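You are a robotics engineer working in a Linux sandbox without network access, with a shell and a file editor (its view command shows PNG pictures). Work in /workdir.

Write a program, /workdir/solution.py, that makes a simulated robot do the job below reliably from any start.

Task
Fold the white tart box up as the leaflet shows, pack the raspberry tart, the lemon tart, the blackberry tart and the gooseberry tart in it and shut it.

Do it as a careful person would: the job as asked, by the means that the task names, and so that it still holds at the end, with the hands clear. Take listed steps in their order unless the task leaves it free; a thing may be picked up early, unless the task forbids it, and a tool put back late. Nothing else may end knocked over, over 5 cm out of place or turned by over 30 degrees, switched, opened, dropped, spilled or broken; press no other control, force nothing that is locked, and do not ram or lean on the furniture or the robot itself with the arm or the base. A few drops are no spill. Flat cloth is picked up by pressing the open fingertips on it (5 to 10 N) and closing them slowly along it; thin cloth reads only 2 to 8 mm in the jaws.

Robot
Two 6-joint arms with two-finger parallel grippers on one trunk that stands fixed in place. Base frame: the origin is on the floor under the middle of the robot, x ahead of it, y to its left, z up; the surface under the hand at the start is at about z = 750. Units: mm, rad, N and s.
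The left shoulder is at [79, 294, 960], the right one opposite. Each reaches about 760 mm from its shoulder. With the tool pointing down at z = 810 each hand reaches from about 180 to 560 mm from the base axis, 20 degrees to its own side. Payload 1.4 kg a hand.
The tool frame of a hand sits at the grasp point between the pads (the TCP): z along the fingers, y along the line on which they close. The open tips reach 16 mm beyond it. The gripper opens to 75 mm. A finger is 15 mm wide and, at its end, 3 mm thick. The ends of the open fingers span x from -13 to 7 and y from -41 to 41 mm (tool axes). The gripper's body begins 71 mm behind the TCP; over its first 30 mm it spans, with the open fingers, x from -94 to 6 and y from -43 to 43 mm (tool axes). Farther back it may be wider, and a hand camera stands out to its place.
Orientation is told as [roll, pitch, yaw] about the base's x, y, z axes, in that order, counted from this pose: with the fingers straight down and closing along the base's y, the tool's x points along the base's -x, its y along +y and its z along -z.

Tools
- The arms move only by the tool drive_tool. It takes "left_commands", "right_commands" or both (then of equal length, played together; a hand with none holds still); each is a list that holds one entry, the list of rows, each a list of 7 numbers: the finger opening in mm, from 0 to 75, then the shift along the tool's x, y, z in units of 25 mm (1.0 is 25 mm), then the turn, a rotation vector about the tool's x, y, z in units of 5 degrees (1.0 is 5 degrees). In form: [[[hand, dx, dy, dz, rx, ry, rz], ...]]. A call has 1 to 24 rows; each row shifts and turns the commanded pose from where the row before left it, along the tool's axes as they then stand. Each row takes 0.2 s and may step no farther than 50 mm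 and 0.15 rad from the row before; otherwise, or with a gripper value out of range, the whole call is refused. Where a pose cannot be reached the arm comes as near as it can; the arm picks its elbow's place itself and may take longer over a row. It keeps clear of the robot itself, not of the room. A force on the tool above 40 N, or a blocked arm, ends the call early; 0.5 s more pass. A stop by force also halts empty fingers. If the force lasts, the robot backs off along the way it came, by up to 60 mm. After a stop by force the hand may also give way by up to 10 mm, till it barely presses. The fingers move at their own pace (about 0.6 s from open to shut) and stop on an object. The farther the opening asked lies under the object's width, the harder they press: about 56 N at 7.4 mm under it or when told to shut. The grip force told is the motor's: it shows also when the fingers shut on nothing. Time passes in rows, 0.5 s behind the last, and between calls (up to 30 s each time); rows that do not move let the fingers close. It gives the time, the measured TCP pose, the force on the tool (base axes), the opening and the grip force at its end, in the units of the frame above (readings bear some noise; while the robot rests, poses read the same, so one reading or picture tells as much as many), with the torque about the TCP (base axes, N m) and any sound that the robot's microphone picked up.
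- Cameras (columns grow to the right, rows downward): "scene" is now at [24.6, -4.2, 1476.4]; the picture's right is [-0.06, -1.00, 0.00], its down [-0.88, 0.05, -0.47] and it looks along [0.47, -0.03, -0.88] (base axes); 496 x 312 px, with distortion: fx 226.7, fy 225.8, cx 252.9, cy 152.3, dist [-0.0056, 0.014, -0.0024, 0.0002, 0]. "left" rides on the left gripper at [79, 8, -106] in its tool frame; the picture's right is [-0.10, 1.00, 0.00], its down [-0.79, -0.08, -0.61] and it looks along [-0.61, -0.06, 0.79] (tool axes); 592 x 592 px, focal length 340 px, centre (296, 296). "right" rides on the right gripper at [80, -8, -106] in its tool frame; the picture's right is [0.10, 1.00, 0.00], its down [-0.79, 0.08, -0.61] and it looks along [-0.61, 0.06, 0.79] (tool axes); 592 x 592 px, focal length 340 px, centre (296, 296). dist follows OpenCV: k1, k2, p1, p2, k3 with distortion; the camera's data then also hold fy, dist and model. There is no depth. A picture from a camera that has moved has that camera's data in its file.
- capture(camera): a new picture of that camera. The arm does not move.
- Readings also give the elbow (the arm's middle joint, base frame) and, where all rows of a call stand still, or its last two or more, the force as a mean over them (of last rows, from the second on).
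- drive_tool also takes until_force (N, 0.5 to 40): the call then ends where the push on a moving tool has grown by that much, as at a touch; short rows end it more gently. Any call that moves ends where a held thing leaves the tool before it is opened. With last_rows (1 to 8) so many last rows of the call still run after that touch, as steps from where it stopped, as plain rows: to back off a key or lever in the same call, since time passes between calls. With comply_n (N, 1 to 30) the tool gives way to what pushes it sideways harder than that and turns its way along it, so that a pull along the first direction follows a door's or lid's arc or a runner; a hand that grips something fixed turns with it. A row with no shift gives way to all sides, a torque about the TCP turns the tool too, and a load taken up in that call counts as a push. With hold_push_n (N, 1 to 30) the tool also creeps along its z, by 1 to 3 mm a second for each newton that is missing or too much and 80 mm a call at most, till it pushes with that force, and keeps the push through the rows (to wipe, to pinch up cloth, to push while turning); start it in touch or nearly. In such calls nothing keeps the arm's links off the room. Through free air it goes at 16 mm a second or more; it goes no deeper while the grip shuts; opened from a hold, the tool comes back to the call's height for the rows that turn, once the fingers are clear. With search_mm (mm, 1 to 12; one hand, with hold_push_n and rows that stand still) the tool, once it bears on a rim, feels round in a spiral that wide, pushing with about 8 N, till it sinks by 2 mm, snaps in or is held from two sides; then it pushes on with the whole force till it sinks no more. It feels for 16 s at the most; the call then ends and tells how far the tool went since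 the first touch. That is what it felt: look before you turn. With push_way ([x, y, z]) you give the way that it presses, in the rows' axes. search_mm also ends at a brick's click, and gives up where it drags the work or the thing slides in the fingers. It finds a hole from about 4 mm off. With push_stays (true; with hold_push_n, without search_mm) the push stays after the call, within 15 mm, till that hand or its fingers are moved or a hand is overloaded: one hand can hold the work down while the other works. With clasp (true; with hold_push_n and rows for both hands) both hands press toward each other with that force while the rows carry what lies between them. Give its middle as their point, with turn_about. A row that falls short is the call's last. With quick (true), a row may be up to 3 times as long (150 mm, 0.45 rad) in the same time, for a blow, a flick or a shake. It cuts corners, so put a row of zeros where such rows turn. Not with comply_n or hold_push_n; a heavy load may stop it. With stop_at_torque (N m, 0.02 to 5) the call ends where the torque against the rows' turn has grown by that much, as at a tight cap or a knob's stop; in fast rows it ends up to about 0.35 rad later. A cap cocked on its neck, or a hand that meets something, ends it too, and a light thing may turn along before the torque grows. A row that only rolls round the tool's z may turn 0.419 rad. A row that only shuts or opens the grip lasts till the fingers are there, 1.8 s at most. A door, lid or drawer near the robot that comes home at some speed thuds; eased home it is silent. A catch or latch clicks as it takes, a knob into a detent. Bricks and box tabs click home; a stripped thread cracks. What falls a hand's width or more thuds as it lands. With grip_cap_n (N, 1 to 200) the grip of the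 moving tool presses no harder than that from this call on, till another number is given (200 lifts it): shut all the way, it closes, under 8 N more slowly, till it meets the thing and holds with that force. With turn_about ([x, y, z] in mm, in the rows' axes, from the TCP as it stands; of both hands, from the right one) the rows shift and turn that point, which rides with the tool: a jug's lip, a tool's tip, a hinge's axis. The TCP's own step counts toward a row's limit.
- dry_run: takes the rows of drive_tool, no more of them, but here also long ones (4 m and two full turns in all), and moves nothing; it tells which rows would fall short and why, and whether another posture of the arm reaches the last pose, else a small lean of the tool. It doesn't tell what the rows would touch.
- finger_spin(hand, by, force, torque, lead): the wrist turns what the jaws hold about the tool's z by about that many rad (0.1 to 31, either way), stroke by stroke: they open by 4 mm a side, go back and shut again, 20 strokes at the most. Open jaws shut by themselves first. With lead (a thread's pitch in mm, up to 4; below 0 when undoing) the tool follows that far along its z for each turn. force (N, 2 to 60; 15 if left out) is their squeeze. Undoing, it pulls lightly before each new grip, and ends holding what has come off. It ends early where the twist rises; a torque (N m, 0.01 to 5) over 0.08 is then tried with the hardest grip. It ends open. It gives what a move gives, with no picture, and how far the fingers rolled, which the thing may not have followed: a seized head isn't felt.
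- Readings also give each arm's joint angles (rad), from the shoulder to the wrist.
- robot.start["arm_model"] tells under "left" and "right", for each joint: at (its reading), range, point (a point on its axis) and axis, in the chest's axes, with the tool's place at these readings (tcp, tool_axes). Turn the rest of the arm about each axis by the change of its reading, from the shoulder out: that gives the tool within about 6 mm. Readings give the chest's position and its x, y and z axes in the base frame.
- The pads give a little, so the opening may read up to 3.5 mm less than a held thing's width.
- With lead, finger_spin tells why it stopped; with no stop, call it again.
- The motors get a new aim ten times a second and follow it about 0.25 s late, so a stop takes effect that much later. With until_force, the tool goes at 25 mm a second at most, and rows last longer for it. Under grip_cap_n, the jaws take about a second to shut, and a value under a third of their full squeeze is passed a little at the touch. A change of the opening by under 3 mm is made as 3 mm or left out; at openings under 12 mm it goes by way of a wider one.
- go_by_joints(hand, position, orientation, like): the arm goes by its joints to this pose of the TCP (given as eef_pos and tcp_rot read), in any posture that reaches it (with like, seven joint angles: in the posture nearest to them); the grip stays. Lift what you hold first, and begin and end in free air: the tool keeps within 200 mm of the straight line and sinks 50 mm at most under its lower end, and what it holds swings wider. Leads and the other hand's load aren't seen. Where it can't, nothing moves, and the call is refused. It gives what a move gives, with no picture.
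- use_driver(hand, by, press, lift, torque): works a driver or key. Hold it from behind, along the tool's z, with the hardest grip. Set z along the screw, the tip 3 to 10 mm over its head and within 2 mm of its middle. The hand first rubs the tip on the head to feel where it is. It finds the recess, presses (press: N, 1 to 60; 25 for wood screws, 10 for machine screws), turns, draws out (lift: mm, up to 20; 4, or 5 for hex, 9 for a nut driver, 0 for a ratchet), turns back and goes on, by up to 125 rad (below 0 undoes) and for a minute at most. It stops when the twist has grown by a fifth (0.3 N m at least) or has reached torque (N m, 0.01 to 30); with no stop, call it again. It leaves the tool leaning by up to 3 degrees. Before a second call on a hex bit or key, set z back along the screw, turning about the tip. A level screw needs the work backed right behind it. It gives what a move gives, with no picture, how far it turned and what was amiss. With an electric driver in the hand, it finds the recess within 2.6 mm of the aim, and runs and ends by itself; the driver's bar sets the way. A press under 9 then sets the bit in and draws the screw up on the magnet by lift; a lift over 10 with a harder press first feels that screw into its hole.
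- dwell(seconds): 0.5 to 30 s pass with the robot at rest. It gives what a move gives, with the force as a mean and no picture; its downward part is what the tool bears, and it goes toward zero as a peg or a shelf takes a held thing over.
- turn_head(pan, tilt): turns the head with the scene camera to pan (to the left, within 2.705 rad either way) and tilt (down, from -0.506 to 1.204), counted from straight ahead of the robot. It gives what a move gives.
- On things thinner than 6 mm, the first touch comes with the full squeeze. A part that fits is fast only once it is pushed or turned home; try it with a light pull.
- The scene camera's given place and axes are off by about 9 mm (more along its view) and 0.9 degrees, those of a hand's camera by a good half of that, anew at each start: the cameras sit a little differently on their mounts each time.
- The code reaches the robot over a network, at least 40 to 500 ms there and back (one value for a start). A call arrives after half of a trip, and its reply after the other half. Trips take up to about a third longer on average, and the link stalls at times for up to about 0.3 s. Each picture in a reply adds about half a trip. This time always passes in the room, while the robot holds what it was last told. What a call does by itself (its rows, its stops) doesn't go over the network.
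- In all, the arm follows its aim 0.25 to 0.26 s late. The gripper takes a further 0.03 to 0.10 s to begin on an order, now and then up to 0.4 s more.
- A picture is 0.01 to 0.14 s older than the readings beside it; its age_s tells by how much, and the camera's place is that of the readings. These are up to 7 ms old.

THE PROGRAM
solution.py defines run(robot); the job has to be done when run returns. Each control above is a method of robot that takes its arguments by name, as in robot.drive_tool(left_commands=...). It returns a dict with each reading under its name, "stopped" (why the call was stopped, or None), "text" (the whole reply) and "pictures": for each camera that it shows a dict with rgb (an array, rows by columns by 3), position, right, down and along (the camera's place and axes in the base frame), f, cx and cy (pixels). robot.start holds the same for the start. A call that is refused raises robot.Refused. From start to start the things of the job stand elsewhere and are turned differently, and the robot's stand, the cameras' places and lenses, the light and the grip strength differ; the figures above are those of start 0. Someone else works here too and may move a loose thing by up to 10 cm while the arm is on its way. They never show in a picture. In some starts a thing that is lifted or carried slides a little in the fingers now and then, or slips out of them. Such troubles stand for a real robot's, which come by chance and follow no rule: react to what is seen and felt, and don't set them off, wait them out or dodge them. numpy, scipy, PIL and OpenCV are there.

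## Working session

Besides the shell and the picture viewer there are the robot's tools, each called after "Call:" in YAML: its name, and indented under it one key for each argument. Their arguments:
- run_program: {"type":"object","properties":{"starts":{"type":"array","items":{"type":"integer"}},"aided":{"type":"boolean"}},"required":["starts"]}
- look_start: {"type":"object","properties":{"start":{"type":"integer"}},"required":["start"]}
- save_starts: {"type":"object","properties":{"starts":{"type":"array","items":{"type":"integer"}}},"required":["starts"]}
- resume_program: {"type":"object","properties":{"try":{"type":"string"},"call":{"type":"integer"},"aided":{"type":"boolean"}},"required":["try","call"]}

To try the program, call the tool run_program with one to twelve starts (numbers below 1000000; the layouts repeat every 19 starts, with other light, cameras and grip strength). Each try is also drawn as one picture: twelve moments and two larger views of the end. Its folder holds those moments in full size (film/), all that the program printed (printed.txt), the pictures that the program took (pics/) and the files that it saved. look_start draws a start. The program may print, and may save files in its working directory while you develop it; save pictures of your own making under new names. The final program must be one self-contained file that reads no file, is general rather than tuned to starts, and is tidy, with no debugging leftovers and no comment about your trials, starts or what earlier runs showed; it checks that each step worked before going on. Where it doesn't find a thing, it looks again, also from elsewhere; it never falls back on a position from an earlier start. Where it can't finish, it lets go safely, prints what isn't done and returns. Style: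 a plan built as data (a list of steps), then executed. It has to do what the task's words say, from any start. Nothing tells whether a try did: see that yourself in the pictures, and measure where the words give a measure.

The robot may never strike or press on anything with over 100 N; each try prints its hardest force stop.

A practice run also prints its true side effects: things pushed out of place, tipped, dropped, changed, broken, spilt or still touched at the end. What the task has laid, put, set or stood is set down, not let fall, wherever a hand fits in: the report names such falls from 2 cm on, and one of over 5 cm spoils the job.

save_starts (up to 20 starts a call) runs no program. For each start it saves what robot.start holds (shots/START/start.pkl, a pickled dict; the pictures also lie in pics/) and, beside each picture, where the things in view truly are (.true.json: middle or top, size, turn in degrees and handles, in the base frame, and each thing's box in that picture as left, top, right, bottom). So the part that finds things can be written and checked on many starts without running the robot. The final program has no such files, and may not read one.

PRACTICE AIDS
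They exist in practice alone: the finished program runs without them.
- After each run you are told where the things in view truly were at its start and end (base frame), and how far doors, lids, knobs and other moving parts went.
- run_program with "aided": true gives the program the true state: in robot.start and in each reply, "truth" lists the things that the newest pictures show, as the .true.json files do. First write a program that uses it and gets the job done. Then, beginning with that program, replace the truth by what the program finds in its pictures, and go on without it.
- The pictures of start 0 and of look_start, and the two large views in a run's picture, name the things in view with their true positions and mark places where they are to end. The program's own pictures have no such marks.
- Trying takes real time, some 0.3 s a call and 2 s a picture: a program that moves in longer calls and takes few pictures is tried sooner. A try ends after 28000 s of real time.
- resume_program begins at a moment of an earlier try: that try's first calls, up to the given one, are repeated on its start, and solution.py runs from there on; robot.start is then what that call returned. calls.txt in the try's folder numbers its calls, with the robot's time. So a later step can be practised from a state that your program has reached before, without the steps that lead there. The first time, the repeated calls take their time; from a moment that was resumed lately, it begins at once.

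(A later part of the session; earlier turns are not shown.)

```bash
cd /workdir; sed -n 1,420p fin/8_steps.py
```

```text
# ---------------------------------------------------------------- getting ready


def find_tarts(rig, view):
    """Finds the baking sheet and the tarts that are not packed yet in the head's picture."""
    discs = [disc for disc in find_discs(view, np.array([420, 0]), 450, TABLE + RIM)
             if rig.room.depth[rig.room.cells(disc.middle)] > -20]

    def tarts_round(middle):
        near = [disc for disc in discs if np.linalg.norm(disc.middle - middle) < 135]
        return sum(max(likeness(disc, name) for disc in near) for name in FILLINGS)

    if rig.sheet is None:
        if not discs:
            raise Trouble("there are no tarts to be seen")
        rig.sheet = rig.room.sort_things(max((disc.middle for disc in discs), key=tarts_round), [])
        rig.tarts = {}
    seen = name_tarts(discs, dict.fromkeys(FILLINGS, rig.sheet) | rig.all_tarts())
    rig.tarts |= {name: middle for name, middle in seen.items() if name not in rig.packed}


def find_things(rig):
    """Finds the flat blank, the table and the tarts."""
    rig.park(*HANDS)
    for pan, swing in ((-0.1, 60), (-0.35, 180), (0.15, 180)):
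        rig.call("turn_head", pan=pan, tilt=1.1)
        rig.room = rig.eye = rig.sheet = None
        with suppress(Trouble):
            find_tarts(rig, rig.survey(reach=260, swing=swing))
            if len(rig.tarts) == len(FILLINGS):
                return
    raise Trouble("the blank and the four tarts are not all to be seen")


def viewpoints(rig, hand):
    """Six poses, all turned differently, from which a hand's camera sees the flat blank."""
    chance, foot = np.random.default_rng(1), rig.box.local(rig.arms[hand].chain.points[0])
    for spin in np.linspace(-80, 80, 6):
        options = []
        for x, y, lean, pitch, roll, slant, far in chance.uniform((-70, -170, 0, -10, -20, 17, 190),
                                                                 (70, 150, 25, 15, 20, 40, 320), (60, 7)):
            facing = np.degrees(np.arctan2(y - foot[1], x - foot[0]))
            rotation = attitude(facing, lean) @ DOWN @ about(EZ, spin) @ about(EX, roll) @ attitude(0, pitch)
            tip = np.array([x, y, 0]) - rotation @ (far * np.array([-sin(slant), 0, cos(slant)]) + CAMERA)
            if tip[2] > 55:
                options.append(Option(hand, far / 100, [Pose(tip, rotation, 75)]))
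        best = options[(np.minimum(rig.comfort([rig.box], options, 35)[0], 30) - [one.cost for one in options]).argmax()]
        yield best.poses[0]


def calibrate(rig):
    """Learns where the hands and cameras truly are, from pictures of the flat blank."""
    rig.eye = None
    rig.survey()
    guess = rig.box
    for hand in HANDS[::-1]:
        arm, pictures = rig.arms[hand], []
        arm.sightings, tints = [], []
        for pose in viewpoints(rig, hand):
            rig.travel(hand, pose)
            view = rig.view(hand)
            pictures.append(view.rgb)
            view.spread = np.repeat([0.05, 12.0], 3)
            fit = align(view, guess, rig.shape, 60, 12)
            view.pose, view.spread = fit.pose, np.repeat([0.1, 30.0], 3)
            fit = Fit(view, fit.box, rig.shape, [0.01] * 3).refine(4, 2, 2)
            if fit.share > 0.75 and fit.length > 250:
                arm.add_sighting(arm.joints(rig.reply), fit)
                tints.append((view.wood, view.white))
        pixels = find_finger_tips(pictures)
        arm.tips = None if pixels is None else ((view.focal, view.centre), pixels, rig.width(hand))
        rig.park(hand)
        if len(arm.sightings) < 3:
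            raise Trouble(f"the {hand} hand has seen too little of the blank")
        rig.tints[hand] = np.median(tints, 0)
    view = rig.survey()
    if rig.box.distance(guess) > 8:
        raise Trouble("the blank has moved")
    rig.box = fit_errors(list(rig.arms.values()), guess)
    view.spread = np.repeat([0.02, 12.0], 3)
    rig.eye = Fit(view, rig.box, rig.shape, [0.01] * 3).refine(30, 20, 12, 7, 4, 4).pose
    find_tarts(rig, rig.survey(reach=10, swing=2))


# ---------------------------------------------------------------- the sides


class Pinch:
    """A hand over a flat side wall, with one finger on the base and the other beyond the wall's edge."""

    def __init__(self, grip):
        panel = PANELS[grip.name]
        self.grip, self.out, self.axis, self.length = grip, panel.out, panel.axis, panel.length
        self.hinge = panel.hinge + panel.axis * grip.along + EZ * CARD / 2
        self.rotation = grip.on(Shape({grip.name: 90})).rotation

    def pose(self, inside, roll, width, height=0, press=0, jaws=None):
        """The inner tip stands so far inside the crease, and the hand is rolled about it."""
        tilt = about(self.axis, roll)
        return Pose(self.hinge - inside * self.out + height * EZ + tilt @ self.out * width / 2, tilt @ self.rotation,
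                    width if jaws is None else jaws, -press * EZ)

    def span(self, inside, angle, overlap, length=None):
        """Roll and opening for the wall at this angle, with its edge (or a point nearer) so far up the outer finger."""
        x, z = np.array([cos(angle), sin(angle)]) * (length or self.length) + (inside, 0)
        width = np.sqrt(x * x + z * z - overlap * overlap)
        return np.degrees(np.arctan2(z, x) - np.arctan2(overlap, width)), width

    def biting(self, angle, overlap, width=None, out=0, jaws=0):
        """The upright hand with the wall's edge so far up its outer finger."""
        width = overlap / np.tan(np.radians(angle)) + CARD / sin(angle) if width is None else width
        edge = self.hinge + self.out * (self.length * cos(angle) + CARD / 2 * sin(angle))
        return Pose(edge + self.out * (out - width / 2) + EZ * (self.length * sin(angle) - CARD - overlap), self.rotation, jaws)


def pinch_options(rig, sides):
    options = []
    for side in sides:
        for grip in grips(side, (-45, -22, 0, 22, 45), (-12, 0, 12)):
            pinch = Pinch(grip)
            poses = [pinch.pose(20, 0, 75, 30), pinch.pose(20, -2, 75), pinch.pose(14, 34, 58),
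                     grip.around(Shape({side: 50}), Shape({side: 90}), 50).back(45)]
            if min(rig.shape.but({side: 0}).gap(pose.balls()[8:], family(side)) for pose in poses) > 3:
                cost = abs(grip.along) / 10 + abs(grip.lean) / 2
                options += [Option(hand, cost + (hand == "left") * 2, poses, pinch) for hand in HANDS]
    return options


def nick(rig, hand, pinch, angle):
    """Pinches a wall by its edge and rolls the hand, so that the crease keeps a first bend."""
    flat, press = angle < 5, 14
    roll, overlap, squeeze = (-2.2, 0, 13) if flat else (-0.5, pinch.length * sin(angle) + 0.5, 8)
    top = 38 + 1.2 * angle
    rig.go(hand, pinch.pose(20, roll, 75, 6), speed=6, rest=2)
    rig.glance(hand, 12, 3)
    rig.go(hand, pinch.pose(20, roll, 75, 5), rest=1)
    rig.settle(hand)
    rig.go(hand, pinch.pose(20, roll, 75), pinch.pose(20, roll, 75, press=press), speed=3, rest=2)
    press += np.clip(0.6 * (22 - rig.reply[hand + "_contact_force"][2]), -4, 6)
    closing = [pinch.pose(20 + flat * (width - 75) / 4, roll, width, press=press) for width in (72, 69, *range(68, 59, -1))]
    rig.go(hand, *closing[:2], speed=99, cap=200)
    rig.go(hand, *(pose.but(width=0) for pose in closing[2:]), speed=99, rest=2, cap=squeeze)
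    width = rig.width(hand)
    inside = width - pinch.length * cos(angle)
    if inside > 5:
        path = [pinch.pose(inside, early, width, 0, press, 0) for early in np.arange(roll, 3, 0.6)]
        path += [pinch.pose(inside, *pinch.span(inside, now, overlap), 0, press, 0) for now in np.arange(angle + 6, top + 1, 2)]
        rig.go(hand, *path, speed=99, rest=20)
        roll = pinch.span(inside, top, overlap)[0]
    inside = max(inside, 5)
    opening = np.linspace(rig.width(hand), 75, 5)[1:]
    rig.go(hand, *(pinch.pose(inside, roll, width, press=8) for width in opening), speed=99, cap=200)
    rig.go(hand, pinch.pose(inside, roll, 75), pinch.pose(inside, roll, 75, 8), pinch.pose(inside, 0, 75, 8),
           pinch.pose(20, 0, 75, 30), spin=5)
    rig.shape = rig.shape.but({pinch.grip.name: rest_after(top)})


def bite(rig, hand, pinch, angle):
    """Shuts the upright jaws on a wall that stands up a little, which draws it upright between them."""
    overlap, grip = pinch.length * sin(angle) - 4, pinch.grip
    width = overlap / np.tan(np.radians(angle)) + CARD / sin(angle)
    rig.go(hand, pinch.biting(angle, overlap, 75, 10, 75), speed=5, rest=1)
    rig.go(hand, pinch.biting(angle, overlap, width + 6, 3, width + 6), speed=4, rest=2, cap=200)
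    angles = [angle, angle, *np.arange(angle, 88.1, 2 if angle < 30 else 4)]
    rig.go(hand, *(pinch.biting(now, overlap) for now in angles), speed=99)
    rig.pause(4)
    rig.shape = rig.shape.but({grip.name: 50 if rig.width(hand) > 1 else angle})
    let_side_go(rig, hand, Grip(grip.name, grip.along, pinch.length - overlap, grip.lean, grip.flip))


def raise_side(rig, sides):
    """Brings the handiest of these side walls a stage further up."""
    options = pinch_options(rig, sides)
    if max(rig.shape[side] for side in SIDES) > 35:
        ground = np.r_[ON_TABLE * [1, 0.8, 1], [PANELS[sides[0]].out * 150]]
        arrange(rig, [options], (385, -225, -10), ground=ground)
    for i, option in enumerate(options):
        pinch = option.detail
        depth = rig.room.depth[rig.room.cells(rig.box.world(pinch.hinge + 57 * pinch.out))]
        options[i] = option._replace(cost=option.cost + 2 * max(0, 5 - depth) - rig.shape[pinch.grip.name])
    hand, _, poses, pinch = choose(rig, options)
    side = pinch.grip.name
    rig.park(OTHER[hand])
    rig.travel(hand, poses[0])
    rig.sight(hand)
    (bite if rig.shape[side] > 14.5 else nick)(rig, hand, pinch, rig.shape[side])
    rig.inspect({side: (0, 64)})


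def fold_side(rig, side):
    """Folds a side wall far over, so that it springs back upright."""
    stages = [rig.shape.but({side: angle}) for angle in (90, 120, 150, 88)]
    options = grip_options(rig.shape, grips(side, (-45, -20, 0, 20, 45), range(-40, 41, 10), 28), stages, 56)
    option = take_side_to(rig, options, (385, -230, -10) if side == "far side" else (360, -215, -20))
    hand, grip = option.hand, option.detail[0]
    lead(rig, hand, grip, stages[0], stages[2], 4, press=4)
    rig.pause(8)
    lead(rig, hand, grip, stages[2], stages[3], 7, press=2)
    leave(rig, hand, grip.on(stages[3]))
    rig.shape = rig.shape.but({side: 87} | dict.fromkeys(family(side)[1:], -14))
    rig.inspect({side: (44, 100)})


def stand_sides(rig, count):
    """Works on the side walls until so many of them stand."""
    for _ in range(10):
        low = sorted((side for side in SIDES if rig.shape[side] < 80), key=lambda side: -rig.shape[side])
        if len(low) <= len(SIDES) - count:
            return
        if rig.shape[low[0]] > 35:
            fold_side(rig, low[0])
        else:
            raise_side(rig, low)
    raise Trouble("the side wall does not stay up")


def ear_options(rig, ear):
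    """Holds on an ear from above. Where the fingers widen toward the crease, they keep farther from it."""
    side, up = PANELS[ear].parent, PANELS[ear].axis @ PANELS[PANELS[ear].parent].out
    top, depth, lean = (140, 35, 90) if "front" in ear else (149, 39, 80)
    stages = [rig.shape.but({side: 90, ear: angle}) for angle in (max(0, rig.shape[ear]), 45, 90, top, rest_after(top))]
    holds = [Grip(ear, 8 * up, 33, 90 * up, up), Grip(ear, 8 * up, depth, lean * up, -up)]
    return grip_options(rig.shape, holds, stages, 50)


def fold_ears(rig, ears):
    """Turns the ears in while the left hand keeps the blank from spinning."""
    ears = [ear for ear in ears if rig.shape[ear] < 60]
    pins = []
    for x, heading, lean in product((-55, 0, 55), range(45, 151, 15), (30, 48)):
        spot = Pose((x, 174, 4.5), about(EZ, heading) @ about(EY, lean) @ attitude(270))
        pins.append(Option("left", abs(x) / 30, [spot.but(shift=40 * EZ), spot]))
    arrange(rig, [ear_options(rig, ear) for ear in ears] + [pins], (390, -260, 0))
    pinned = None
    for ear in ears:
        option = choose(rig, ear_options(rig, ear))
        grip, stages = option.detail
        spot = beside(rig, [one._replace(cost=-6) if one.poses is pinned else one for one in pins], option)
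        if spot.poses is not pinned:
            rig.park("right")
            unpin(rig, "left")
            pin(rig, spot, 8)
            pinned = spot.poses
        take(rig, option)
        lead(rig, "right", grip, stages[0], stages[3], 5.5)
        rig.pause(7)
        lead(rig, "right", grip, stages[3], stages[4], 6)
        leave(rig, "right", grip.on(stages[4]), 30)
        rig.shape = rig.shape.but({ear: stages[4][ear]})
    unpin(rig, "left")
    rig.inspect(dict.fromkeys(ears, (-14, 14)))


# ---------------------------------------------------------------- the front and back walls


def tipping(first, wall, top):
    """The hand's way as it tips the box. It bears down only once it is over the wall, lest the box turn in the jaws."""
    panel, poses = PANELS[wall], []
    for share in np.linspace(0, 1, top // 5 + 1):
        tilt = about(panel.axis, -top * share)
        lift, press = np.interp(share, (0, 0.1, 0.55, 0.8), (0, 7, 7, 0)), np.interp(share, (0.7, 0.95), (0, 6))
        poses.append(Pose(panel.hinge + tilt @ (first.tip - panel.hinge) + lift * EZ, tilt @ first.rotation, 0, -press * EZ))
    return poses


def tip_box(rig, wall, top, side_angle, rest, hint):
    """Creases a wall by tipping the box onto it against the table."""
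    options, lying = [], Shape({name: rig.shape[name] for name in family("lid")[1:]})
    for option in side_options(rig, ["near side"], range(-50, 51, 5)):
        grip = option.detail[0]
        path = tipping(grip.on(rig.shape.but({"near side": side_angle})), wall, top)
        lever = (PANELS[wall].hinge - path[0].tip) @ PANELS[wall].out
        if lever < 75 and lying.gap(path[-1].balls()) > 4:
            options.append(Option(option.hand, option.cost + (lever - 45) / 4,
                                  option.poses[:3] + path[3::3] + path[-1:], (grip, path)))
    hand, _, _, (grip, path) = take_side_to(rig, options, hint, 0.04)
    rig.go(hand, path[0], spin=3)
    rig.go(hand, *path[:len(path) // 2], spin=4, speed=10)
    rig.go(hand, *path[len(path) // 2:], spin=4, speed=10)
    rig.pause(8)
    rig.go(hand, *path[::-1], spin=5, speed=15)
    leave(rig, hand, grip.on(rig.shape))
    rig.shape = rig.shape.but({wall: rest})
    rig.inspect({wall: (0, 60)})


def on_inner_wall(wall, top, inner, depth):
    """A point on the outside of the inner wall, and the way into it, with the three front creases at these angles."""
    shape = Shape({"front wall": wall, "wall top": top, "inner wall": inner})
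    return shape.point("inner wall", (0, PANELS["inner wall"].hinge[1] + depth, 0)), shape.places["inner wall"][0][:, 2]


def hemming(slope):
    """The left hand with its fingers pointing down and by slope toward the box's back."""
    return about(EX, -slope) @ attitude(0, 22)


def softening(wall):
    """The shut fingers raise the front wall, bend the wall top over the ears and draw it back to bend it further."""
    poses = []
    for *place, slope, force, down in (
            (wall - 10, 0, 0, 22, 50, 0, 0), (wall + 8, 1, 1, 24, 50, 1, 0), (68, 3, 3, 28, 50, 2, 0),
            (90, 6, 5, 30, 50, 2, 0), (90, 32, 10, 30, 45, 2, 0), (88, 58, 12, 28, 40, 2, 0), (80, 80, 10, 26, 35, 0, 4),
            (65, 95, 7, 26, 35, 0, 5), (50, 106, 4, 26, 35, 0, 6), (38, 114, 2, 26, 35, 0, 6)):
        spot, inward = on_inner_wall(*place)
        poses.append(Pose(spot - 2 * inward, hemming(slope), 0, force * inward - down * EZ))
    return [poses[0].but(shift=(0, 35, 60)), poses[0].but(shift=(0, 30, 12))] + poses


def closing():
    """The lower finger stands the front wall up; only then the upper one turns the inner wall down past the ears."""
    def pose(y, z, slope, width, force):
        return Pose((0, y, z) - hemming(slope)[:, 1] * width / 2, hemming(slope), width, -force * EY)

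    poses = [pose(*row) for row in ((175, 34, 60, 50, 0), (145, 27, 60, 50, 0), (112, 29, 60, 50, 1), (93, 31, 58, 50, 2))]
    for top, inner, depth, height in ((64, 2, 28, 31), (78, 3, 28, 31), (90, 8, 28, 30), (90, 32, 32, 24), (90, 58, 39, 16)):
        _, inside, above = on_inner_wall(90, top, inner, depth)[0] - (0, 93, height)
        poses.append(pose(93, height, np.degrees(np.arctan2(above, -inside)), np.hypot(inside, above), 1.5))
    return poses


def seat_tabs(rig, pinched):
    """Pinches the double wall. Rolling the jaws one way lifts the tabs over the base, and the other way sinks them."""
    rig.go("left", pinched, speed=2)
    rig.go("left", pinched.but(width=0), rest=4)
    for slope in (4, 12):
        if rig.width("left") > 13:
            rig.go("left", Pose(pinched.tip, hemming(slope)), spin=3, rest=3)
    doubled = rig.width("left") < 15
    rig.go("left", Pose(pinched.tip, hemming(-6)), spin=3, rest=10)
    for squeeze, lower in ((25, 0), (15, 0), (10, 1), (7, 2), (4, 3)):
        rig.go("left", pinched.but(width=0, shift=-lower * EZ), rest=5, cap=squeeze)
    rig.go("left", pinched.but(width=16, shift=-lower * EZ), rest=2, cap=200)
    rig.go("left", pinched.but(width=60), rest=2)
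    rig.go("left", pinched.but(width=60, shift=58 * EZ), speed=12)
    if doubled and rig.clicks < 2:
        top = pinched.but(tip=(0, 88, 51), width=4)
        rig.go("left", top.but(shift=12 * EZ), rest=3)
        rig.go("left", top, *(top.but(push=(0, sideways, -10)) for sideways in (0, 3, -3, 3, 0)), top, speed=4)
    rig.go("left", pinched.but(width=60, shift=83 * EZ), speed=12)


def hem(rig):
    """Turns the wall top and the inner wall over the ears and pinches them down until both tabs click."""
    soften, close = softening(min(rig.shape["front wall"], 50)), closing()
    pinched = Pose((0, 88, 16), hemming(-3), 12)
    work = Option("left", 0, soften + close + [pinched, pinched.but(shift=70 * EZ)])
    spots = [Pose((0, y, CARD), about(EX, lean) @ attitude(yaw))
             for y, yaw, lean in product((-45, -25), range(0, 360, 45), (0, 15, 30))]
    pins = [Option("right", 40 * (1 + spot.rotation[2, 2]), [spot.but(shift=75 * EZ), spot])
            for spot in spots if rig.shape.gap(spot.balls()[6:], ["base"]) > 10]
    arrange(rig, [[work], pins], (380, -185, -10), 0.08)
    rig.park("left")
    pin(rig, beside(rig, pins, work), 12)
    if rig.shape["front wall"] > 75:
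        rig.travel("left", pinched.but(width=50, shift=60 * EZ))
        rig.go("left", pinched.but(width=50), speed=8, cap=200)
    else:
        if rig.shape["wall top"] < 35:
            rig.travel("left", soften[0])
            rig.go("left", *soften[1:3], speed=8, cap=200)
            rig.go("left", *soften[3:], speed=4)
            rig.pause(7)
            free = soften[-1].but(push=np.zeros(3))
            rig.go("left", free, free.but(shift=(0, 15, 25)), free.but(shift=(0, 45, 40)), speed=6)
            rig.shape = rig.shape.but({"front wall": 44, "wall top": 66})
            rig.go("left", close[0].but(shift=15 * EZ), close[0], speed=12)
        else:
            rig.travel("left", close[0])
        rig.go("left", close[1], speed=8, cap=200)
        rig.go("left", *close[2:4], speed=4)
        rig.go("left", *close[4:], speed=3, spin=3)
        rig.pause(2)
    rig.shape = rig.shape.but(dict.fromkeys(("front wall", "far front ear", "near front ear", *SIDES), 89.5)
                              | {"wall top": 81, "inner wall": 99})
    seat_tabs(rig, pinched)
    unpin(rig, "right", 80)
    if rig.clicks < 2:
        raise Trouble("the tabs have not both clicked")


# ---------------------------------------------------------------- the lid's wings and flap

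WINGS = {"near wing": (410, -170, 12), "far wing": (410, -150, -70)}
WING_PIN = 45


def raise_back_wall(rig):
    tip_box(rig, "back wall", 90, 90, 30, (380, -100, -10))


def fold_flap(rig, name, top, hint):
    """Takes a wing or the flap by its faces, in the air, and turns it to the angle top."""
    shape, options = rig.shape, []
    toward_flap = np.sign(PANELS[name].axis @ -EY)
    alongs = [toward_flap * along for along in (-30, -5, 20, 40)] if toward_flap else (-45, 0, 45)
    candidates = grips(name, alongs, range(-60, 61, 12), 18)
    for ahead, raised in product((0, 15, 30), (-8, 0, 15, 30)):
        first = shape.but({name: shape[name] + ahead})
        last = shape.but({name: top + 4, "back wall": shape["back wall"] + raised})
        stages = [first, blend(first, last, 0.5), last, shape.but({name: max(rest_after(top), first[name])})]
        options += grip_options(shape, candidates, stages, 72, ahead / 8 + abs(raised) / 6)
    arrange(rig, [options], hint, 0.015, BASE)
    option = choose(rig, options)
    grip, stages = option.detail
    rig.park("left")
    take(rig, option)
    lead(rig, "right", grip, stages[0], stages[2], 5)
    rig.pause(8)
    lead(rig, "right", grip, stages[2], stages[3], 7)
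    leave(rig, "right", grip.on(stages[3]), 30)
    rig.shape = rig.shape.but({name: rest_after(top)})
    rig.inspect({name: (0, 110)})


def start_wing(rig, name):
    fold_flap(rig, name, 116, WINGS[name])
```

```bash
cd /workdir; sed -n 421,830p fin/8_steps.py
```

```text
def laying_flat(shape, pinch):
    """The way of open jaws that come down astride a wing and lay the lid on the table."""
    low, inner_tip, flat = pinch.pose(WING_PIN, 0, 75), pinch.pose(WING_PIN, 0, 0).tip, lid_laid_flat(shape)
    poses = [low.but(shift=blend(shape, flat, share).point("lid", inner_tip) - inner_tip) for share in (0, 0.4, 0.7, 1)]
    return [poses[0].but(shift=62 * EZ), poses[0].but(shift=12 * EZ)] + poses


def pressing(pinch, angle):
    """The jaws' way as they fold a wing flat. Its edge keeps sliding toward the finger's tip, or it would lock there."""
    reach = [(now, np.interp(now, (65, 90, 110, 125), (23, 19, 15, 14))) for now in np.linspace(angle, 125, 7)]
    spans = [pinch.span(WING_PIN, now, overlap) for now, overlap in reach]
    spans += [pinch.span(WING_PIN, now, 0, 27) for now in (137, 149, 161, 172)]
    return [pinch.pose(WING_PIN, roll, width, press=13) for roll, width in [(0, 75), (spans[0][0], 75)] + spans]


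def press_wing(rig, name):
    """One finger pins the lid to the table; the other leads the wing nearly flat onto it, so that it stays in."""
    if rig.shape[name] < 48:
        start_wing(rig, name)
    options, flat = [], lid_laid_flat(rig.shape)
    for grip in grips(name, (-25, 0, 25), range(-24, 25, 12)):
        pinch = Pinch(grip)
        poses = laying_flat(rig.shape, pinch)[:3] + pressing(pinch, min(rig.shape[name], 90) - 4)
        gap = min(shape.gap(np.array([pose.balls()[12:] for pose in part]), [name]).min()
                  for shape, part in ((rig.shape, poses[:3]), (flat, poses[3:])))
        if gap > 3:
            options.append(Option("right", abs(grip.along) / 12 + abs(grip.lean) / 6 + max(0, 12 - gap) / 2, poses, pinch))
    arrange(rig, [options], (400, -110, -10), 0.01, np.r_[BASE, [PANELS[name].hinge * [0.8, 1.1, 0]]])
    hand, _, poses, pinch = choose(rig, options)
    rig.park(OTHER[hand])
    rig.travel(hand, poses[0])
    down = laying_flat(rig.expect_box(hand), pinch)
    rig.go(hand, *down[:2], speed=10, rest=1, cap=200)
    rig.settle(hand)
    rig.go(hand, *down[2:], speed=8)
    rig.go(hand, poses[3], speed=3, rest=1)
    rig.go(hand, *poses[4:], speed=2, spin=2)
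    rig.pause(7)
    rig.go(hand, *poses[:4:-1], speed=4, spin=5)
    rig.go(hand, down[-1], down[0], speed=10)
    rig.shape = rig.shape.but({name: 100})
    rig.inspect({name: (0, 116)})


# ---------------------------------------------------------------- the tarts

SLOTS = {"raspberry": (34, -36), "lemon": (-34, -36), "blackberry": (34, 32), "gooseberry": (-34, 32)}
TART_LEANS = (0, 10, 20, 28, 36)
TART_GRIP, TART_JAWS = 2.5, 43  # The jaws stop at this force, and in any case at this opening.
OVER_WALL, SHUTTING_PLACE = 67, (410, -130, 0)


def at_tart(middle, yaw, lean, width):
    """The fingers on both sides of a tart's rim."""
    rotation = attitude(yaw, lean)
    return Pose(np.r_[middle[:2], RIM] + rotation @ [3, 0, 10], rotation, width)


def tart_options(rig, middle, others, width):
    """Ways to stand round a tart, clear of the card and of the other tarts; the details are the leans."""
    choices = list(product(range(0, 360, 15), TART_LEANS))
    poses = [at_tart(middle, yaw, lean, width) for yaw, lean in choices]
    balls = np.array([pose.balls() for pose in poses])
    gaps = np.minimum(rig.shape.gap(balls + [0, 0, 5, 0]), rig.shape.gap(balls + [0, 0, 25, 0]))
    for other in others:
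        beside_it = np.maximum(np.linalg.norm(balls[..., :2] - other[:2], axis=-1) - TART_RADIUS, 0)
        gaps = np.minimum(gaps, (np.hypot(beside_it, np.maximum(balls[..., 2] - RIM - 2, 0)) - balls[..., 3]).min(-1))
    return [Option(hand, max(0, 9 - gap) + lean / 10, [pose.but(shift=OVER_WALL * EZ), pose], lean)
            for (_, lean), pose, gap in zip(choices, poses, gaps) for hand in HANDS if gap > -1]


def pick_options(rig, name):
    """Ways to take a tart where it is, each with all that speaks against it."""
    tarts = {other: rig.box.local(middle) for other, middle in rig.all_tarts().items()}
    middle = tarts.pop(name)
    options = tart_options(rig, middle, tarts.values(), 74) or tart_options(rig, middle, tarts.values(), 62)
    if not options:
        raise Trouble(f"there is no room round the {name} tart")
    outward = middle - rig.box.local(rig.sheet)
    outward /= np.linalg.norm(outward[:2])
    high = rig.comfort([rig.box], [option._replace(poses=option.poses[:1]) for option in options], 5)[0]
    comfort = np.minimum(high, rig.comfort([rig.box], options, -30)[0])
    return [option._replace(cost=option.cost + AT_EASE - min(room, AT_EASE)
                            + 6 * abs(np.prod(outward @ option.poses[1].rotation @ [[0, 1], [1, 0], [0, 0]])))
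            for option, room in zip(options, comfort)]


def place_options(rig, name, picks):
    """Ways to set a tart in its place, each burdened with the best way to take it with that hand and lean."""
    others = [rig.packed.get(other, np.r_[SLOTS[other], RIM]) for other in SLOTS
              if other in rig.packed or list(SLOTS).index(other) < list(SLOTS).index(name)]
    shifts = plan_grid((0, 0), 8, 2, RIM).reshape(-1, 3)
    spots = shifts + np.r_[SLOTS[name], 0]
    crowding = sum(np.maximum(0, 66 - np.linalg.norm(spots - other, axis=1)) ** 2 for other in others)
    spot = spots[(crowding + 0.4 * (shifts ** 2).sum(1)).argmin()]
    burden = {(option.hand, option.detail): option.cost for option in sorted(picks, key=lambda option: -option.cost)}
    return [option._replace(cost=option.cost + burden[option.hand, option.detail])
            for option in tart_options(rig, spot, others, 62) if burden.get((option.hand, option.detail), np.inf) < 30]


def route(pick, place):
    """The way of a tart: low over the table, and just over the wall near the box."""
    poses = [pick.toward(place, share) for share in np.linspace(0, 1, 12)]
    return [pose.but(width=TART_JAWS, shift=EZ * np.interp(np.abs(pose.tip[:2]).max(), (140, 180), (OVER_WALL, 34)))
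            for pose in poses]


def best_route(rig, name):
    picks = pick_options(rig, name)
    places = place_options(rig, name, picks)
    if not places:
        raise Trouble(f"the {name} tart is out of reach")
    options = []
    for i in np.argsort(-rig.worth([rig.box], places)[0])[:12]:
        place = places[i]
        alike = sorted((pick for pick in picks if (pick.hand, pick.detail) == (place.hand, place.detail)),
                       key=lambda pick: pick.cost)[:8]
        for pick in alike:
            way = route(pick.poses[1], place.poses[1])
            turning = np.linalg.norm(rotvec(way[0].rotation.T @ way[-1].rotation))
            gap = rig.shape.gap(np.array([pose.but(width=55).balls() for pose in way])).min()
            options.append(Option(place.hand, place.cost + pick.cost - alike[0].cost + turning + 2 * max(0, 12 - gap),
                                  way + place.poses[1:], (pick.poses[1], place.poses[1])))
    return options[rig.worth([rig.box], options, -20)[0].argmax()]


def spot_tarts(rig, hand, near):
    """The tarts that a hand's camera sees about this point, in the box frame as that hand has it."""
    view, offset, discs = rig.view(hand), rig.arms[hand].offset, []
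    for disc in find_discs(view, rig.box.world(near) - offset, 130, TABLE + RIM - offset[2]):
        middle, roundness = centred(view, disc.middle)
        if roundness > 0.35:
            discs.append(disc._replace(middle=middle + offset))
    return {name: rig.box.local(middle) for name, middle in name_tarts(discs, rig.all_tarts()).items()}


def follow_tart(rig, hand, name):
    """Looks at a tart from above; says how far it is from where it was thought to be."""
    middle = rig.box.local(rig.tarts[name])
    seen = spot_tarts(rig, hand, middle).get(name)
    if seen is None:
        raise Trouble(f"the {name} tart is not where it should be")
    rig.tarts[name] = rig.box.world(seen)
    if np.abs(seen[:2] - SLOTS[name]).max() < 12:
        rig.packed[name] = seen
    return (seen - middle) * [1, 1, 0]


def holds_tart(rig, hand):
    return rig.width(hand) < 55 and (rig.width(hand) > TART_JAWS + 1.5 or rig.reply[hand + "_gripper_force"] > 1)


def make_ready(rig):
    """Slides the box to where the tarts can be set in and, if one place serves for both, the lid be shut."""
    find_tarts(rig, rig.survey())
    demands = [place_options(rig, name, pick_options(rig, name)) for name in FILLINGS if name not in rig.packed]
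    demands = [options for options in demands if options]
    place = best_place(rig, demands + lid_demands(rig), SHUTTING_PLACE, 0.03, BASE)
    if min(rig.worth([place], options).max() for options in demands) < 5:
        place = best_place(rig, demands, SHUTTING_PLACE, 0.02, BASE)
    bring(rig, place)


def pack(rig, name):
    """Takes a tart gently by its rim and sets it in its place in the box."""
    rig.tarts[name] = rig.all_tarts()[name]
    rig.packed.pop(name, None)
    find_tarts(rig, rig.survey())
    rig.inspect({})
    hand, _, _, (pick, place) = best_route(rig, name)
    rig.park(OTHER[hand])
    rig.travel(hand, pick.but(shift=(OVER_WALL + 15) * EZ))
    for height, most in ((50, 25), (24, 12)):
        shift = follow_tart(rig, hand, name)
        if name in rig.packed:
            return
        if np.linalg.norm(shift) > most:
            raise Trouble(f"the {name} tart has moved")
        pick = pick.but(shift=shift)
        rig.go(hand, pick.but(shift=height * EZ), speed=10, rest=1)
    rig.settle(hand, within=3)
    rig.go(hand, pick, speed=6, rest=1)
    rig.go(hand, pick.but(width=pick.width - 6), rest=1, cap=TART_GRIP)
    rig.go(hand, pick.but(width=TART_JAWS), rest=14)
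    if not holds_tart(rig, hand):
        raise Trouble(f"the {name} tart is not in the jaws")
    carry_tart(rig, hand, name, pick, place)
    follow_tart(rig, hand, name)
    if name not in rig.packed:
        raise Trouble(f"the {name} tart is not in its place")


def carry_tart(rig, hand, name, pick, place):
    """Takes the tart in the jaws to the box; if that goes wrong while it is still held, it is put back."""
    arm, way, box = rig.arms[hand], route(pick, place), rig.box
    arm.holding = True
    try:
        rig.go(hand, way[0], speed=7)
        rig.go(hand, *way, speed=16, spin=5, rest=1)
        if not rig.glance(hand):
            rig.go(hand, way[-1].but(shift=55 * EZ), speed=12, rest=1)
            rig.sight(hand, 110, 25)
            rig.go(hand, way[-1].but(shift=55 * EZ), way[-1], speed=12)
        set_down(rig, hand, place)
    except Trouble:
        rig.pause(2)
        if arm.holding and holds_tart(rig, hand):
            way = [pose.seen_from(rig.box, box) for pose in way]
            reached = np.argmin([np.linalg.norm(pose.tip - rig.goal(hand).tip) for pose in way])
            rig.go(hand, *way[reached::-1], speed=16, spin=5)
            set_down(rig, hand, pick.seen_from(rig.box, box))
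        raise
    finally:
        rig.tarts[name] = rig.box.world(np.r_[rig.goal(hand).tip[:2], RIM])


def set_down(rig, hand, pose):
    """Lowers the tart in the jaws to this pose, lets it go and rises."""
    held = pose.but(width=TART_JAWS)
    rig.go(hand, held.but(shift=(rig.goal(hand).tip[2] - pose.tip[2]) * EZ), held.but(shift=30 * EZ), speed=8, rest=1)
    rig.settle(hand, within=4)
    rig.go(hand, held.but(shift=8 * EZ), speed=6)
    rig.arms[hand].holding = False
    rig.go(hand, held, speed=3, rest=2)
    rig.go(hand, pose.but(width=62), rest=8)
    rig.go(hand, pose.but(width=62, shift=(OVER_WALL + 15) * EZ), speed=10, rest=1, cap=200)


def check_tarts(rig):
    """Looks into the box once more; a tart that is not seen in its place is seen to."""
    rig.inspect({})
    lookouts = [Option(hand, lean / 10, [at_tart(np.zeros(2), yaw, lean, 75).but(shift=130 * EZ)])
                for hand, yaw, lean in product(HANDS, range(0, 360, 30), TART_LEANS)]
    hand, _, (pose,), _ = choose(rig, [option for option in lookouts if rig.shape.gap(option.poses[0].balls()) > 25])
    rig.park(OTHER[hand])
    rig.travel(hand, pose)
    seen = spot_tarts(rig, hand, np.zeros(3))
    for name in FILLINGS:
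        if name not in seen or np.abs(seen[name][:2] - SLOTS[name]).max() > 20:
            pack(rig, name)


# ---------------------------------------------------------------- the lid


def slanted(slope, sideways, yaw):
    """A hand whose fingers point down and by slope toward the box's front."""
    return about(EX, slope) @ about(EY, -sideways) @ attitude(yaw)


def lid_options(rig):
    """Ways for a finger tip to raise the lid from behind and bring it over until the wings are between the sides."""
    wall, lid = rig.shape["back wall"], max(rig.shape["lid"], 0)
    rows = [(wall - 8, 0, 152, 0), (wall + 10, 3, 160, 0.1), (65, 8, 160, 0.3), (90, 12, 152, 0.5), (91, 30, 135, 0.6),
            (91, 48, 115, 0.7), (91, 62, 106, 0.8)]
    stages = [rig.shape.but({"back wall": np.clip(back, wall - 8, 91), "lid": max(over, lid)}) for back, over, _, _ in rows]
    options = []
    for yaw, first, middle, sideways in product(range(0, 360, 45), (60, 70), (30, 45), (0, 25, 40)):
        slopes = np.interp([row[3] for row in rows], (0, 0.5, 1), (first, middle, 30))
        poses = [Pose(stage.point("lid", (-25 * row[3], PANELS["lid"].hinge[1] - row[2], -2)), slanted(slope, sideways, yaw))
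                 for stage, row, slope in zip(stages, rows, slopes)]
        gap = min(stage.gap(pose.but(shift=-4 * stage.places["lid"][0][:, 2]).balls()) for stage, pose in zip(stages, poses))
        if gap > -4:
            options.append(Option("right", (70 - first + 45 - middle) / 10, [poses[0].back(50)] + poses))
    return options


def stop_options(rig, hand, spot, slopes, way_in, lids):
    """Ways to stand two finger tips against a wall from outside, clear of the lid at these angles."""
    options, stages = [], [rig.shape.but({"back wall": 90, "lid": lid, "flap": 55}) for lid in lids]
    for slope, yaw in product(slopes, (90, 270)):
        pose = Pose(spot, slanted(slope, 0, yaw), 50)
        gap = min(stage.gap(pose.balls()[8:]) for stage in stages)
        if gap > 8:
            options.append(Option(hand, max(0, 20 - gap) / 2, [pose.but(shift=shift) for shift in way_in] + [pose]))
    return options


def tuck_options(rig):
    """Ways for one finger to land on the flap and fold it behind the front wall, and for the other to take the lid down."""
    rest = min(rig.shape["flap"], 70)
    stages = (90, 62, rest), (87, 73, rest), (90, 71, 76), (90, 72, 90), (90, 72, 104), (90, 80, 97)
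    spots = [with_lid(rig.shape, *angles).point("flap", PANELS["flap"].hinge * [0, 1, 0] - 24 * EY) for angles in stages]
    spots = [spots[0] + 25 * EZ, *spots, (0, 80, 57), (0, 90, 56), (0, 95, 100)]
    slopes, pushes = [-30] * 7 + [-12, 3, 0], (0, 0, 0, 1.5, 3, 4, 3, 2, 0, 0)
    return [Option("left", abs(sideways) / 5,
                   [Pose(spot - about(EX, slope) @ EY * 30, slanted(slope, sideways, yaw), 60, -push * EY)
                    for spot, slope, push in zip(spots, slopes, pushes)])
            for sideways, yaw in product((-30, -15, 0, 15, 30, 45), (0, 180))]


def lid_demands(rig):
    return [lid_options(rig), tuck_options(rig),
            stop_options(rig, "left", (0, 96, 34), (-57, -54, -45, -38), [(0, 15, 30), (0, 8, 0)], (48, 55, 62)),
            stop_options(rig, "right", (0, -97, 38), (25, 35, 45), [(0, -35, 30), (0, -28, 0)], (78,))]


def with_lid(shape, *angles):
    return shape.but(dict(zip((*HINGES, "flap"), angles)))


def see_lid(rig):
    """Finds how the lid stands: roughly with the head's camera, then from nearby. No tart shows through a lid."""
    def doubt_lid():
        back, lid = (rig.shape[hinge] for hinge in HINGES)
        rig.other_shapes = [with_lid(rig.shape, min(back + more, 90), min(lid + more, 92)) for more in (-12, 12)]

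    def merit(fit):
        lid = view.silhouette(fit.box, fit.shape, fit.pose, ["lid"])
        return fit.support() + votes[view.bright_part(fit.box, fit.shape, fit.pose)].sum() - 5 * (fillings & lid).sum()

    doubt_lid()
    rig.park(*HANDS)
    view, loose = rig.view("scene"), min(rig.shape["flap"], 58)
    fillings, votes = opened(view.tone < -0.5, 4), 0.4 * view.votes()
    states = [(*angles, loose) for angles in product((31, 45), (0, 17, 34, 51, 68))]
    guesses = [with_lid(rig.shape, *state) for state in states + [(68, 45, loose), (86, 45, loose), (86, 68, loose), (87, 83, 100), (88, 92, 92)]]
    box = max((align(view, rig.box, guess, 130, 25) for guess in guesses), key=merit).box
    fit = max((Fit(view, box, guess, [8, 8, 3], dict.fromkeys(HINGES, 5.0)).refine(20, 14, 9, 6, 4, 3) for guess in guesses),
              key=merit)
    rig.box, rig.shape = fit.box, fit.shape
    doubt_lid()
    rig.inspect({name: (rig.shape[name] - 16, min(rig.shape[name] + 16, 96)) for name in HINGES})
    rig.other_shapes = []


def lower_lid(rig):
    """Brings the lid over with one hand while the other keeps the box from sliding, and guides the flap in."""
    lids, tucks, fronts, backs = demands = lid_demands(rig)
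    if min(rig.worth([rig.box], options).max() for options in demands) < 5:
        arrange(rig, demands, SHUTTING_PLACE, 0.06, BASE)
    tuck = choose(rig, tucks)
    lid = beside(rig, lids, tuck._replace(poses=tuck.poses[:3]), slice(-1, None))
    front, back = beside(rig, fronts, lid), beside(rig, backs, tuck)
    rig.park("right")
    rig.travel("left", front.poses[0])
    rig.expect_box("left")
    rig.go("left", *front.poses, speed=6, rest=1)
    if rig.lag("left") > 12:
        raise Trouble("the front wall is not where it should be")
    rig.travel("right", lid.poses[0])
    try:
        raise_lid(rig, lid.poses)
        rig.go("left", front.poses[-1].but(shift=(0, 45, 20)))
        rig.travel("left", tuck.poses[0], -1)
        rig.glance("left")
        rig.go("left", tuck.poses[0], rest=1)
        rig.settle("left", (1, 1, 1))
        rig.go("left", *tuck.poses[1:3], speed=6, rest=2)
        if rig.lag("left") > 14:
            rig.go("left", tuck.poses[0].but(shift=(0, 50, 0)), speed=12)
            raise Trouble("the flap is not where it should be")
    except Trouble:
        reached = np.argmin([np.linalg.norm(pose.tip - rig.goal("right").tip) for pose in lid.poses])
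        rig.go("right", *lid.poses[reached::-1], speed=12, spin=5)
        rig.shape = with_lid(rig.shape, 43, 25)
        raise
    rig.shape = with_lid(rig.shape, 87, 73)
    rig.go("right", lid.poses[-1].but(shift=(0, -30, 30)))
    rig.travel("right", back.poses[0], -1)
    rig.go("right", *back.poses[1:], speed=8)
    rig.go("left", *tuck.poses[3:5], speed=3, rest=2)
    rig.shape = with_lid(rig.shape, 90, 72, 90)
    rig.glance("left", 10, 3)
    rig.go("left", tuck.poses[5], speed=3, rest=1)
    rig.settle("left", (0, 1, 1))
    rig.go("left", *tuck.poses[6:9], speed=3, spin=3, rest=8)
    rig.go("right", *back.poses[::-1], speed=8)
    rig.go("left", tuck.poses[9], speed=6)
    rig.shape = with_lid(rig.shape, 88, 92, 92)


def raise_lid(rig, poses):
    """Pushes the lid up and over with the right hand, and feels whether a wing catches."""
    for part in (poses[1:-3], *([pose] for pose in poses[-3:])):
        rig.go("right", *part, speed=8, spin=4, rest=2)
        if rig.lag("right") > 13:
            raise Trouble("a wing has caught on the box")
    rig.shape = with_lid(rig.shape, 90, max(62, rig.shape["lid"]))


def press_lid(rig):
    """Presses the lid down level with a finger tip."""
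    above = choose(rig, tuck_options(rig)).poses[-1].but(tip=(0, 62, 95), width=0)
    level = above.but(tip=(0, 62, 52))
    rig.travel("left", above)
    rig.go("left", level, speed=5, rest=2)
    rig.go("left", level.but(push=-3 * EZ), rest=6)
    rig.go("left", level.but(shift=13 * EZ), speed=5)
    rig.go("left", above.but(tip=(0, 90, 130)))
    rig.shape = rig.shape.but({"lid": 92, "flap": 92})


def shut_lid(rig):
    """Shuts the lid from wherever it stands, and looks whether it has stayed shut."""
    if rig.shape["flap"] < 80:
        lower_lid(rig)
        see_lid(rig)
    if rig.shape["flap"] >= 80 and sum(rig.shape[hinge] for hinge in HINGES) < 175:
        press_lid(rig)
        see_lid(rig)
```

```bash
cd /workdir; cat N; cat C; cat L; cat devf.py | head -150
```

```text
#!/bin/bash
# N RUN from to [sed]: log lines between two call numbers; truth shown only where it changes
python3 - "$@" <<'P'
import sys,glob,re
f=sorted(glob.glob('/workdir/runs/'+sys.argv[1].replace('/','_start')+('' if '/' in sys.argv[1] else '*')+'/log.txt'))[-1]; n=0; last={}; a,b=int(sys.argv[2]),int(sys.argv[3])
for l in open(f):
    m=re.search(r'#(\d+)',l); n=int(m[1]) if m else n
    if a<=n<=b:
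        w=l.split(); o=[]
        for x in w:
            m=re.fullmatch(r'(B)(\[.*)|(FBe|FFe|NBe|NFe|FS|NS|FWg|FW|WT|IW|BW|LID|NW|FL)(-?\d+)',x)
            if m:
                k=m[1] or m[3]
                if last.get(k)==x: continue
                last[k]=x
            o.append(x)
        print(re.sub(r'\.\d G',' G',' '.join(o))[:150])
P
#!/bin/bash
sed -E 's/ (FBe|FFe|NBe|NFe)(8[6-9]|90)//g; s/ (FS|NS|FW)(8[7-9]|9[0-2])//g; s/ IW9[89]//; s/ WT(79|8[01])//; s/ (FWg|NW)(9[89]|10[01])//g; s/ [zx]\[-?[0-9]+,-?[0-9]+,-?[0-9]+\]//g' | cut -c1-${W:-140}
#!/bin/bash
# L PATTERN [grep -v regex] [tail]: logs of runs
for d in $(ls -d /workdir/runs/${1}*); do echo "--- $(basename $d)"; grep -vE "${2:-^ #}" $d/log.txt | tail -n ${3:-60} | cut -c1-${W:-170}; done
# ===== DEV HOOKS (not part of the final program)
import pickle, io, base64, builtins, time, traceback
builtins.DEVG = globals(); RESUME = FIRST = None; SPLIT = 0; TRIES = 9; UPTO = 99; DEV = {'n': 0, 'A': {}, 'B': None, 'T': {}, 'step': 0}
np.set_printoptions(linewidth=200, suppress=True, precision=1)
SHORT = {'right side': 'NS', 'left side': 'FS', 'right front ear': 'NFe', 'left front ear': 'FFe', 'right back ear': 'NBe', 'left back ear': 'FBe',
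         'front wall': 'FW', 'wall top': 'WT', 'inner wall': 'IW', 'back wall': 'BW', 'lid': 'LID', 'right lid wing': 'NW', 'left lid wing': 'FWg', 'lid flap': 'FL'}
MINE = {'NS': 'near side', 'FS': 'far side', 'NFe': 'near front ear', 'FFe': 'far front ear', 'NBe': 'near back ear', 'FBe': 'far back ear', 'FW': 'front wall', 'WT': 'wall top', 'IW': 'inner wall', 'BW': 'back wall', 'LID': 'lid', 'NW': 'near wing', 'FWg': 'far wing', 'FL': 'flap'}
INV = {v: k for k, v in MINE.items()}
def say(*a):
    with open('log.txt', 'a') as f: print(*a, file=f)
def I(v): return str(np.round(v).astype(int).tolist()).replace(' ', '')
def learn(r):
    for t in r.get('truth', []):
        n = t['name']
        if n == 'white tart box': DEV['B'] = t
        elif 'now' in t and n[15:] in SHORT: DEV['A'][SHORT[n[15:]]] = t['now']
        elif n.endswith(' tart') or 'sheet' in n: DEV['T'][n.split()[0]] = t
def tframe():
    b = DEV['B']; return b and Frame(b['centre'][0], b['centre'][1], b['yaw'] % 360 - 180)
def tstate():
    b = DEV['B']
    return (f"B{I(tframe().values)}" + (f"z{b['centre'][2]:.0f}" if b['centre'][2] > 753 else '') + ' ' + ' '.join(f"{k}{v:.0f}" for k, v in sorted(DEV['A'].items()) if abs(v) >= 1.5)) if b else ''
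def dump(o):
    with open('rec.pkl', 'ab') as f: pickle.dump(o, f)
_call = Rig.call
def call(self, control, **kw):
    _call(self, control, **kw); DEV['n'] += 1; r = self.reply; learn(r)
    dump(dict(n=DEV['n'], control=control, r={k: v for k, v in r.items() if k != 'pictures'}))
    extra = [l for l in r['text'].split('\n') if 'heard' in l or 'out of reach' in l]
    if r['stopped'] or extra: say(f"!#{DEV['n']}", (r['stopped'] or '')[:110], *extra)
    if control == 'dwell': say(f" #{DEV['n']} dwell", tstate())
Rig.call = call
_go = Rig.go
def go(self, hand, *a, **kw):
    if SPLIT and len(a) > 1 and kw.get('speed', 99) <= SPLIT:
        for p in a[:-1]: go(self, hand, p, **{**kw, 'rest': 0})
        a = a[-1:]
    try: _go(self, hand, *a, **kw)
    finally:
        r = self.reply; g, w = self.goal(hand), self.where(hand)
        say(f" #{DEV['n']} {hand[0]} g{I(g.tip)} e{I(w.tip - g.tip)} w{w.width:.1f} G{r[hand + '_gripper_force']:.0f} F{I(np.array(r[hand + '_contact_force']) @ self.box.rotation)}", tstate())
Rig.go = go
Rig.note_gap = lambda self, hand, gap: gap < 0.7 and say('! travel share', hand, round(gap, 2))
_view = Rig.view
def view(self, camera):
    v = _view(self, camera); DEV['view'] = v
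    dump(dict(n=DEV['n'], control='view', camera=camera, png=cv2.imencode('.png', v.rgb)[1], focal=v.focal, centre=v.centre, pose=v.pose, hidden=np.packbits(v.hidden), backed=np.packbits(v.backed),
              usual=self.tints.get(camera), box=self.box.values, angles=self.shape.angles, B=DEV['B'], A=dict(DEV['A']), T=dict(DEV['T']), step=DEV['step']))
    return v
Rig.view = view
_locate = locate
def locate(view, box, shape, reach, swing, unsure):
    dump(dict(n=DEV['n'], control='locate', args=(reach, swing, unsure)))
    try: f = _locate(view, box, shape, reach, swing, unsure)
    except Trouble: say(f"? #{DEV['n']} locate failed r{reach}", tstate()); raise
    t = tframe()
    say(f"= #{DEV['n']} {'scene' if view.size[0] < 500 else 'hand'} r{reach} share{f.share:.2f} len{f.length:.0f} moved{I(f.box.values - box.values)}", f"err{I(f.box.values - t.values)} cam{I(f.pose[0] - view.pose[0])}" if t else I(f.box.values),
        *[f"{INV[k]}={f.shape[k]:.0f}/{DEV['A'].get(INV[k], -99):.0f}" for k in INV if k in unsure or (t and abs(f.shape[k] - DEV['A'].get(INV[k], f.shape[k])) > 6)])
    return f
locate.__globals__['locate'] = locate
def traced(name, text):
    f = globals()[name]
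    def g(*a, **k):
        t = time.process_time(); o = f(*a, **k); t = time.process_time() - t
        say(f"* {name}", text(o, *a, **k), f"{t:.0f}s" if t > 3 else ''); return o
    globals()[name] = g
def otext(rig, o):
    d = o.detail; d = d[0] if isinstance(d, tuple) else d; d = getattr(d, 'grip', d)
    return f"{o.hand} comfort{rig.comfort([rig.box], [o])[0, 0]:.0f} cost{o.cost:.0f} " + (f"{d.name} al{d.along:.0f} lean{d.lean:.0f} f{d.flip}" if isinstance(d, Grip) else f"z{I(o.poses[-1].rotation[:, 2] * 100)} x{I(o.poses[-1].rotation[:, 0] * 100)} at{I(o.poses[-1].tip)}")
traced('choose', lambda o, rig, *a: otext(rig, o))
traced('take_side_to', lambda o, rig, *a: otext(rig, o))
traced('best_route', lambda o, rig, *a: otext(rig, o))
traced('beside', lambda o, rig, options, busy, part=slice(None): otext(rig, o) + f" gap{gap_between(rig.arm_balls(o)[part], rig.arm_balls(busy).reshape(-1, 4)).min():.0f}")
traced('best_place', lambda o, rig, demands, hint, *a: f"{I(rig.box.values)}->{I(o.values)} hint{hint} worth{I([rig.worth([o], d).max() for d in demands])} space{free_space(rig, [o], ON_TABLE)[0]:.0f}")
traced('fit_errors', lambda o, arms, guess: f"moved{I(o.values - guess.values)} " + (f"err{(o.values - tframe().values).round(1)} " if DEV['B'] else '') + ' '.join(f"{a.hand} n{len(a.sightings)} rms{np.sqrt(np.mean(a.misfits(a.errors, o)[15:] ** 2)):.1f} tips{a.tips is not None}" for a in arms))
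traced('find_tarts', lambda o, rig, v: ' '.join(f"{k[0]}{I(p[:2] - DEV['T'][k]['centre'][:2]) if k in DEV['T'] else I(p[:2])}" for k, p in rig.tarts.items()) + f" sheet{rig.sheet is not None and I(rig.sheet[:2])}")
traced('spot_tarts', lambda o, rig, hand, near: ' '.join(f"{k[0]}{I(p[:2])}" + (f"/{I(tframe().local(DEV['T'][k]['centre']))}" if k in DEV['T'] else '') for k, p in o.items()))
_CLS = {k: v for k, v in globals().items() if isinstance(v, type) and v.__module__ == Rig.__module__}
class _P(pickle.Pickler):
    def persistent_id(s, o): return 'robot' if o is DEV.get('robot') else None
    def reducer_override(s, o):
        if isinstance(o, type) and _CLS.get(o.__name__) is o: return eval, (f"__import__('builtins').DEVG['_CLS']['{o.__name__}']",)
        return NotImplemented
def checkpoint(rig, i):
    import zlib
    r = copy(rig); r.reply = {k: v for k, v in rig.reply.items() if k != 'pictures'}; r.last_views = {}
    for h, v in rig.last_views.items():
        v = copy(v); v.rgb = v.tint = v.tone = None; v.dark = v.backed = v.hidden; r.last_views[h] = v
    f = io.BytesIO(); _P(f).dump((r, {k: v for k, v in DEV.items() if k not in ('robot', 'view')}))
    open(f"ck_{i:02d}_{DEV['n']}.pkl", 'wb').write(zlib.compress(f.getvalue()))
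_carry_out = carry_out
def carry_out(rig, step):
    i = DEV['step'] = PLAN0.index(step); checkpoint(rig, i); say(f"== {i} {step.name} #{DEV['n']} t{rig.reply['t']:.0f}", tstate())
    return _carry_out(rig, step)
_recover = recover
def recover(rig, step):
    DEV['f'] = DEV.get('f', 0) + 1
    if DEV['f'] >= TRIES: raise KeyError('enough')
    return _recover(rig, step)
_print = print
def print(*a, **k):
    if 'file' not in k: say('!!', *a)
    _print(*a, **k)
_run, _Rig, PLAN0 = run, Rig, list(PLAN)
def run(robot):
    import zlib
    DEV['robot'] = robot; learn(robot.start); g = globals(); first = 0
    if RESUME:
        class U(pickle.Unpickler):
            def persistent_load(s, pid): return robot
        rig, d = U(io.BytesIO(zlib.decompress(base64.b64decode(RESUME)))).load(); DEV.update(d); rig.__dict__.setdefault('attempt', 0); rig.__dict__.setdefault('other_shapes', []); first = d['step'] if FIRST is None else FIRST
    else: rig = Rig(robot)
    PLAN[:] = PLAN0[first:UPTO]; g['Rig'] = lambda r: rig
    try: _run(robot)
    except KeyError as e: say('!! CRASH', '' if 'enough' in str(e) else traceback.format_exc()[-900:])
    except Exception: say('!! CRASH', traceback.format_exc()[-900:])
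    finally: g['Rig'] = _Rig
    if UPTO < len(PLAN0): DEV['step'] = UPTO; checkpoint(rig, UPTO)
    say(f"== end #{DEV['n']} t{rig.reply['t']:.0f}", tstate())
_see_lid = see_lid
def see_lid(rig):
    _see_lid(rig); say('* see_lid', I([rig.shape[k] for k in (*HINGES, 'flap')]), tstate())
```

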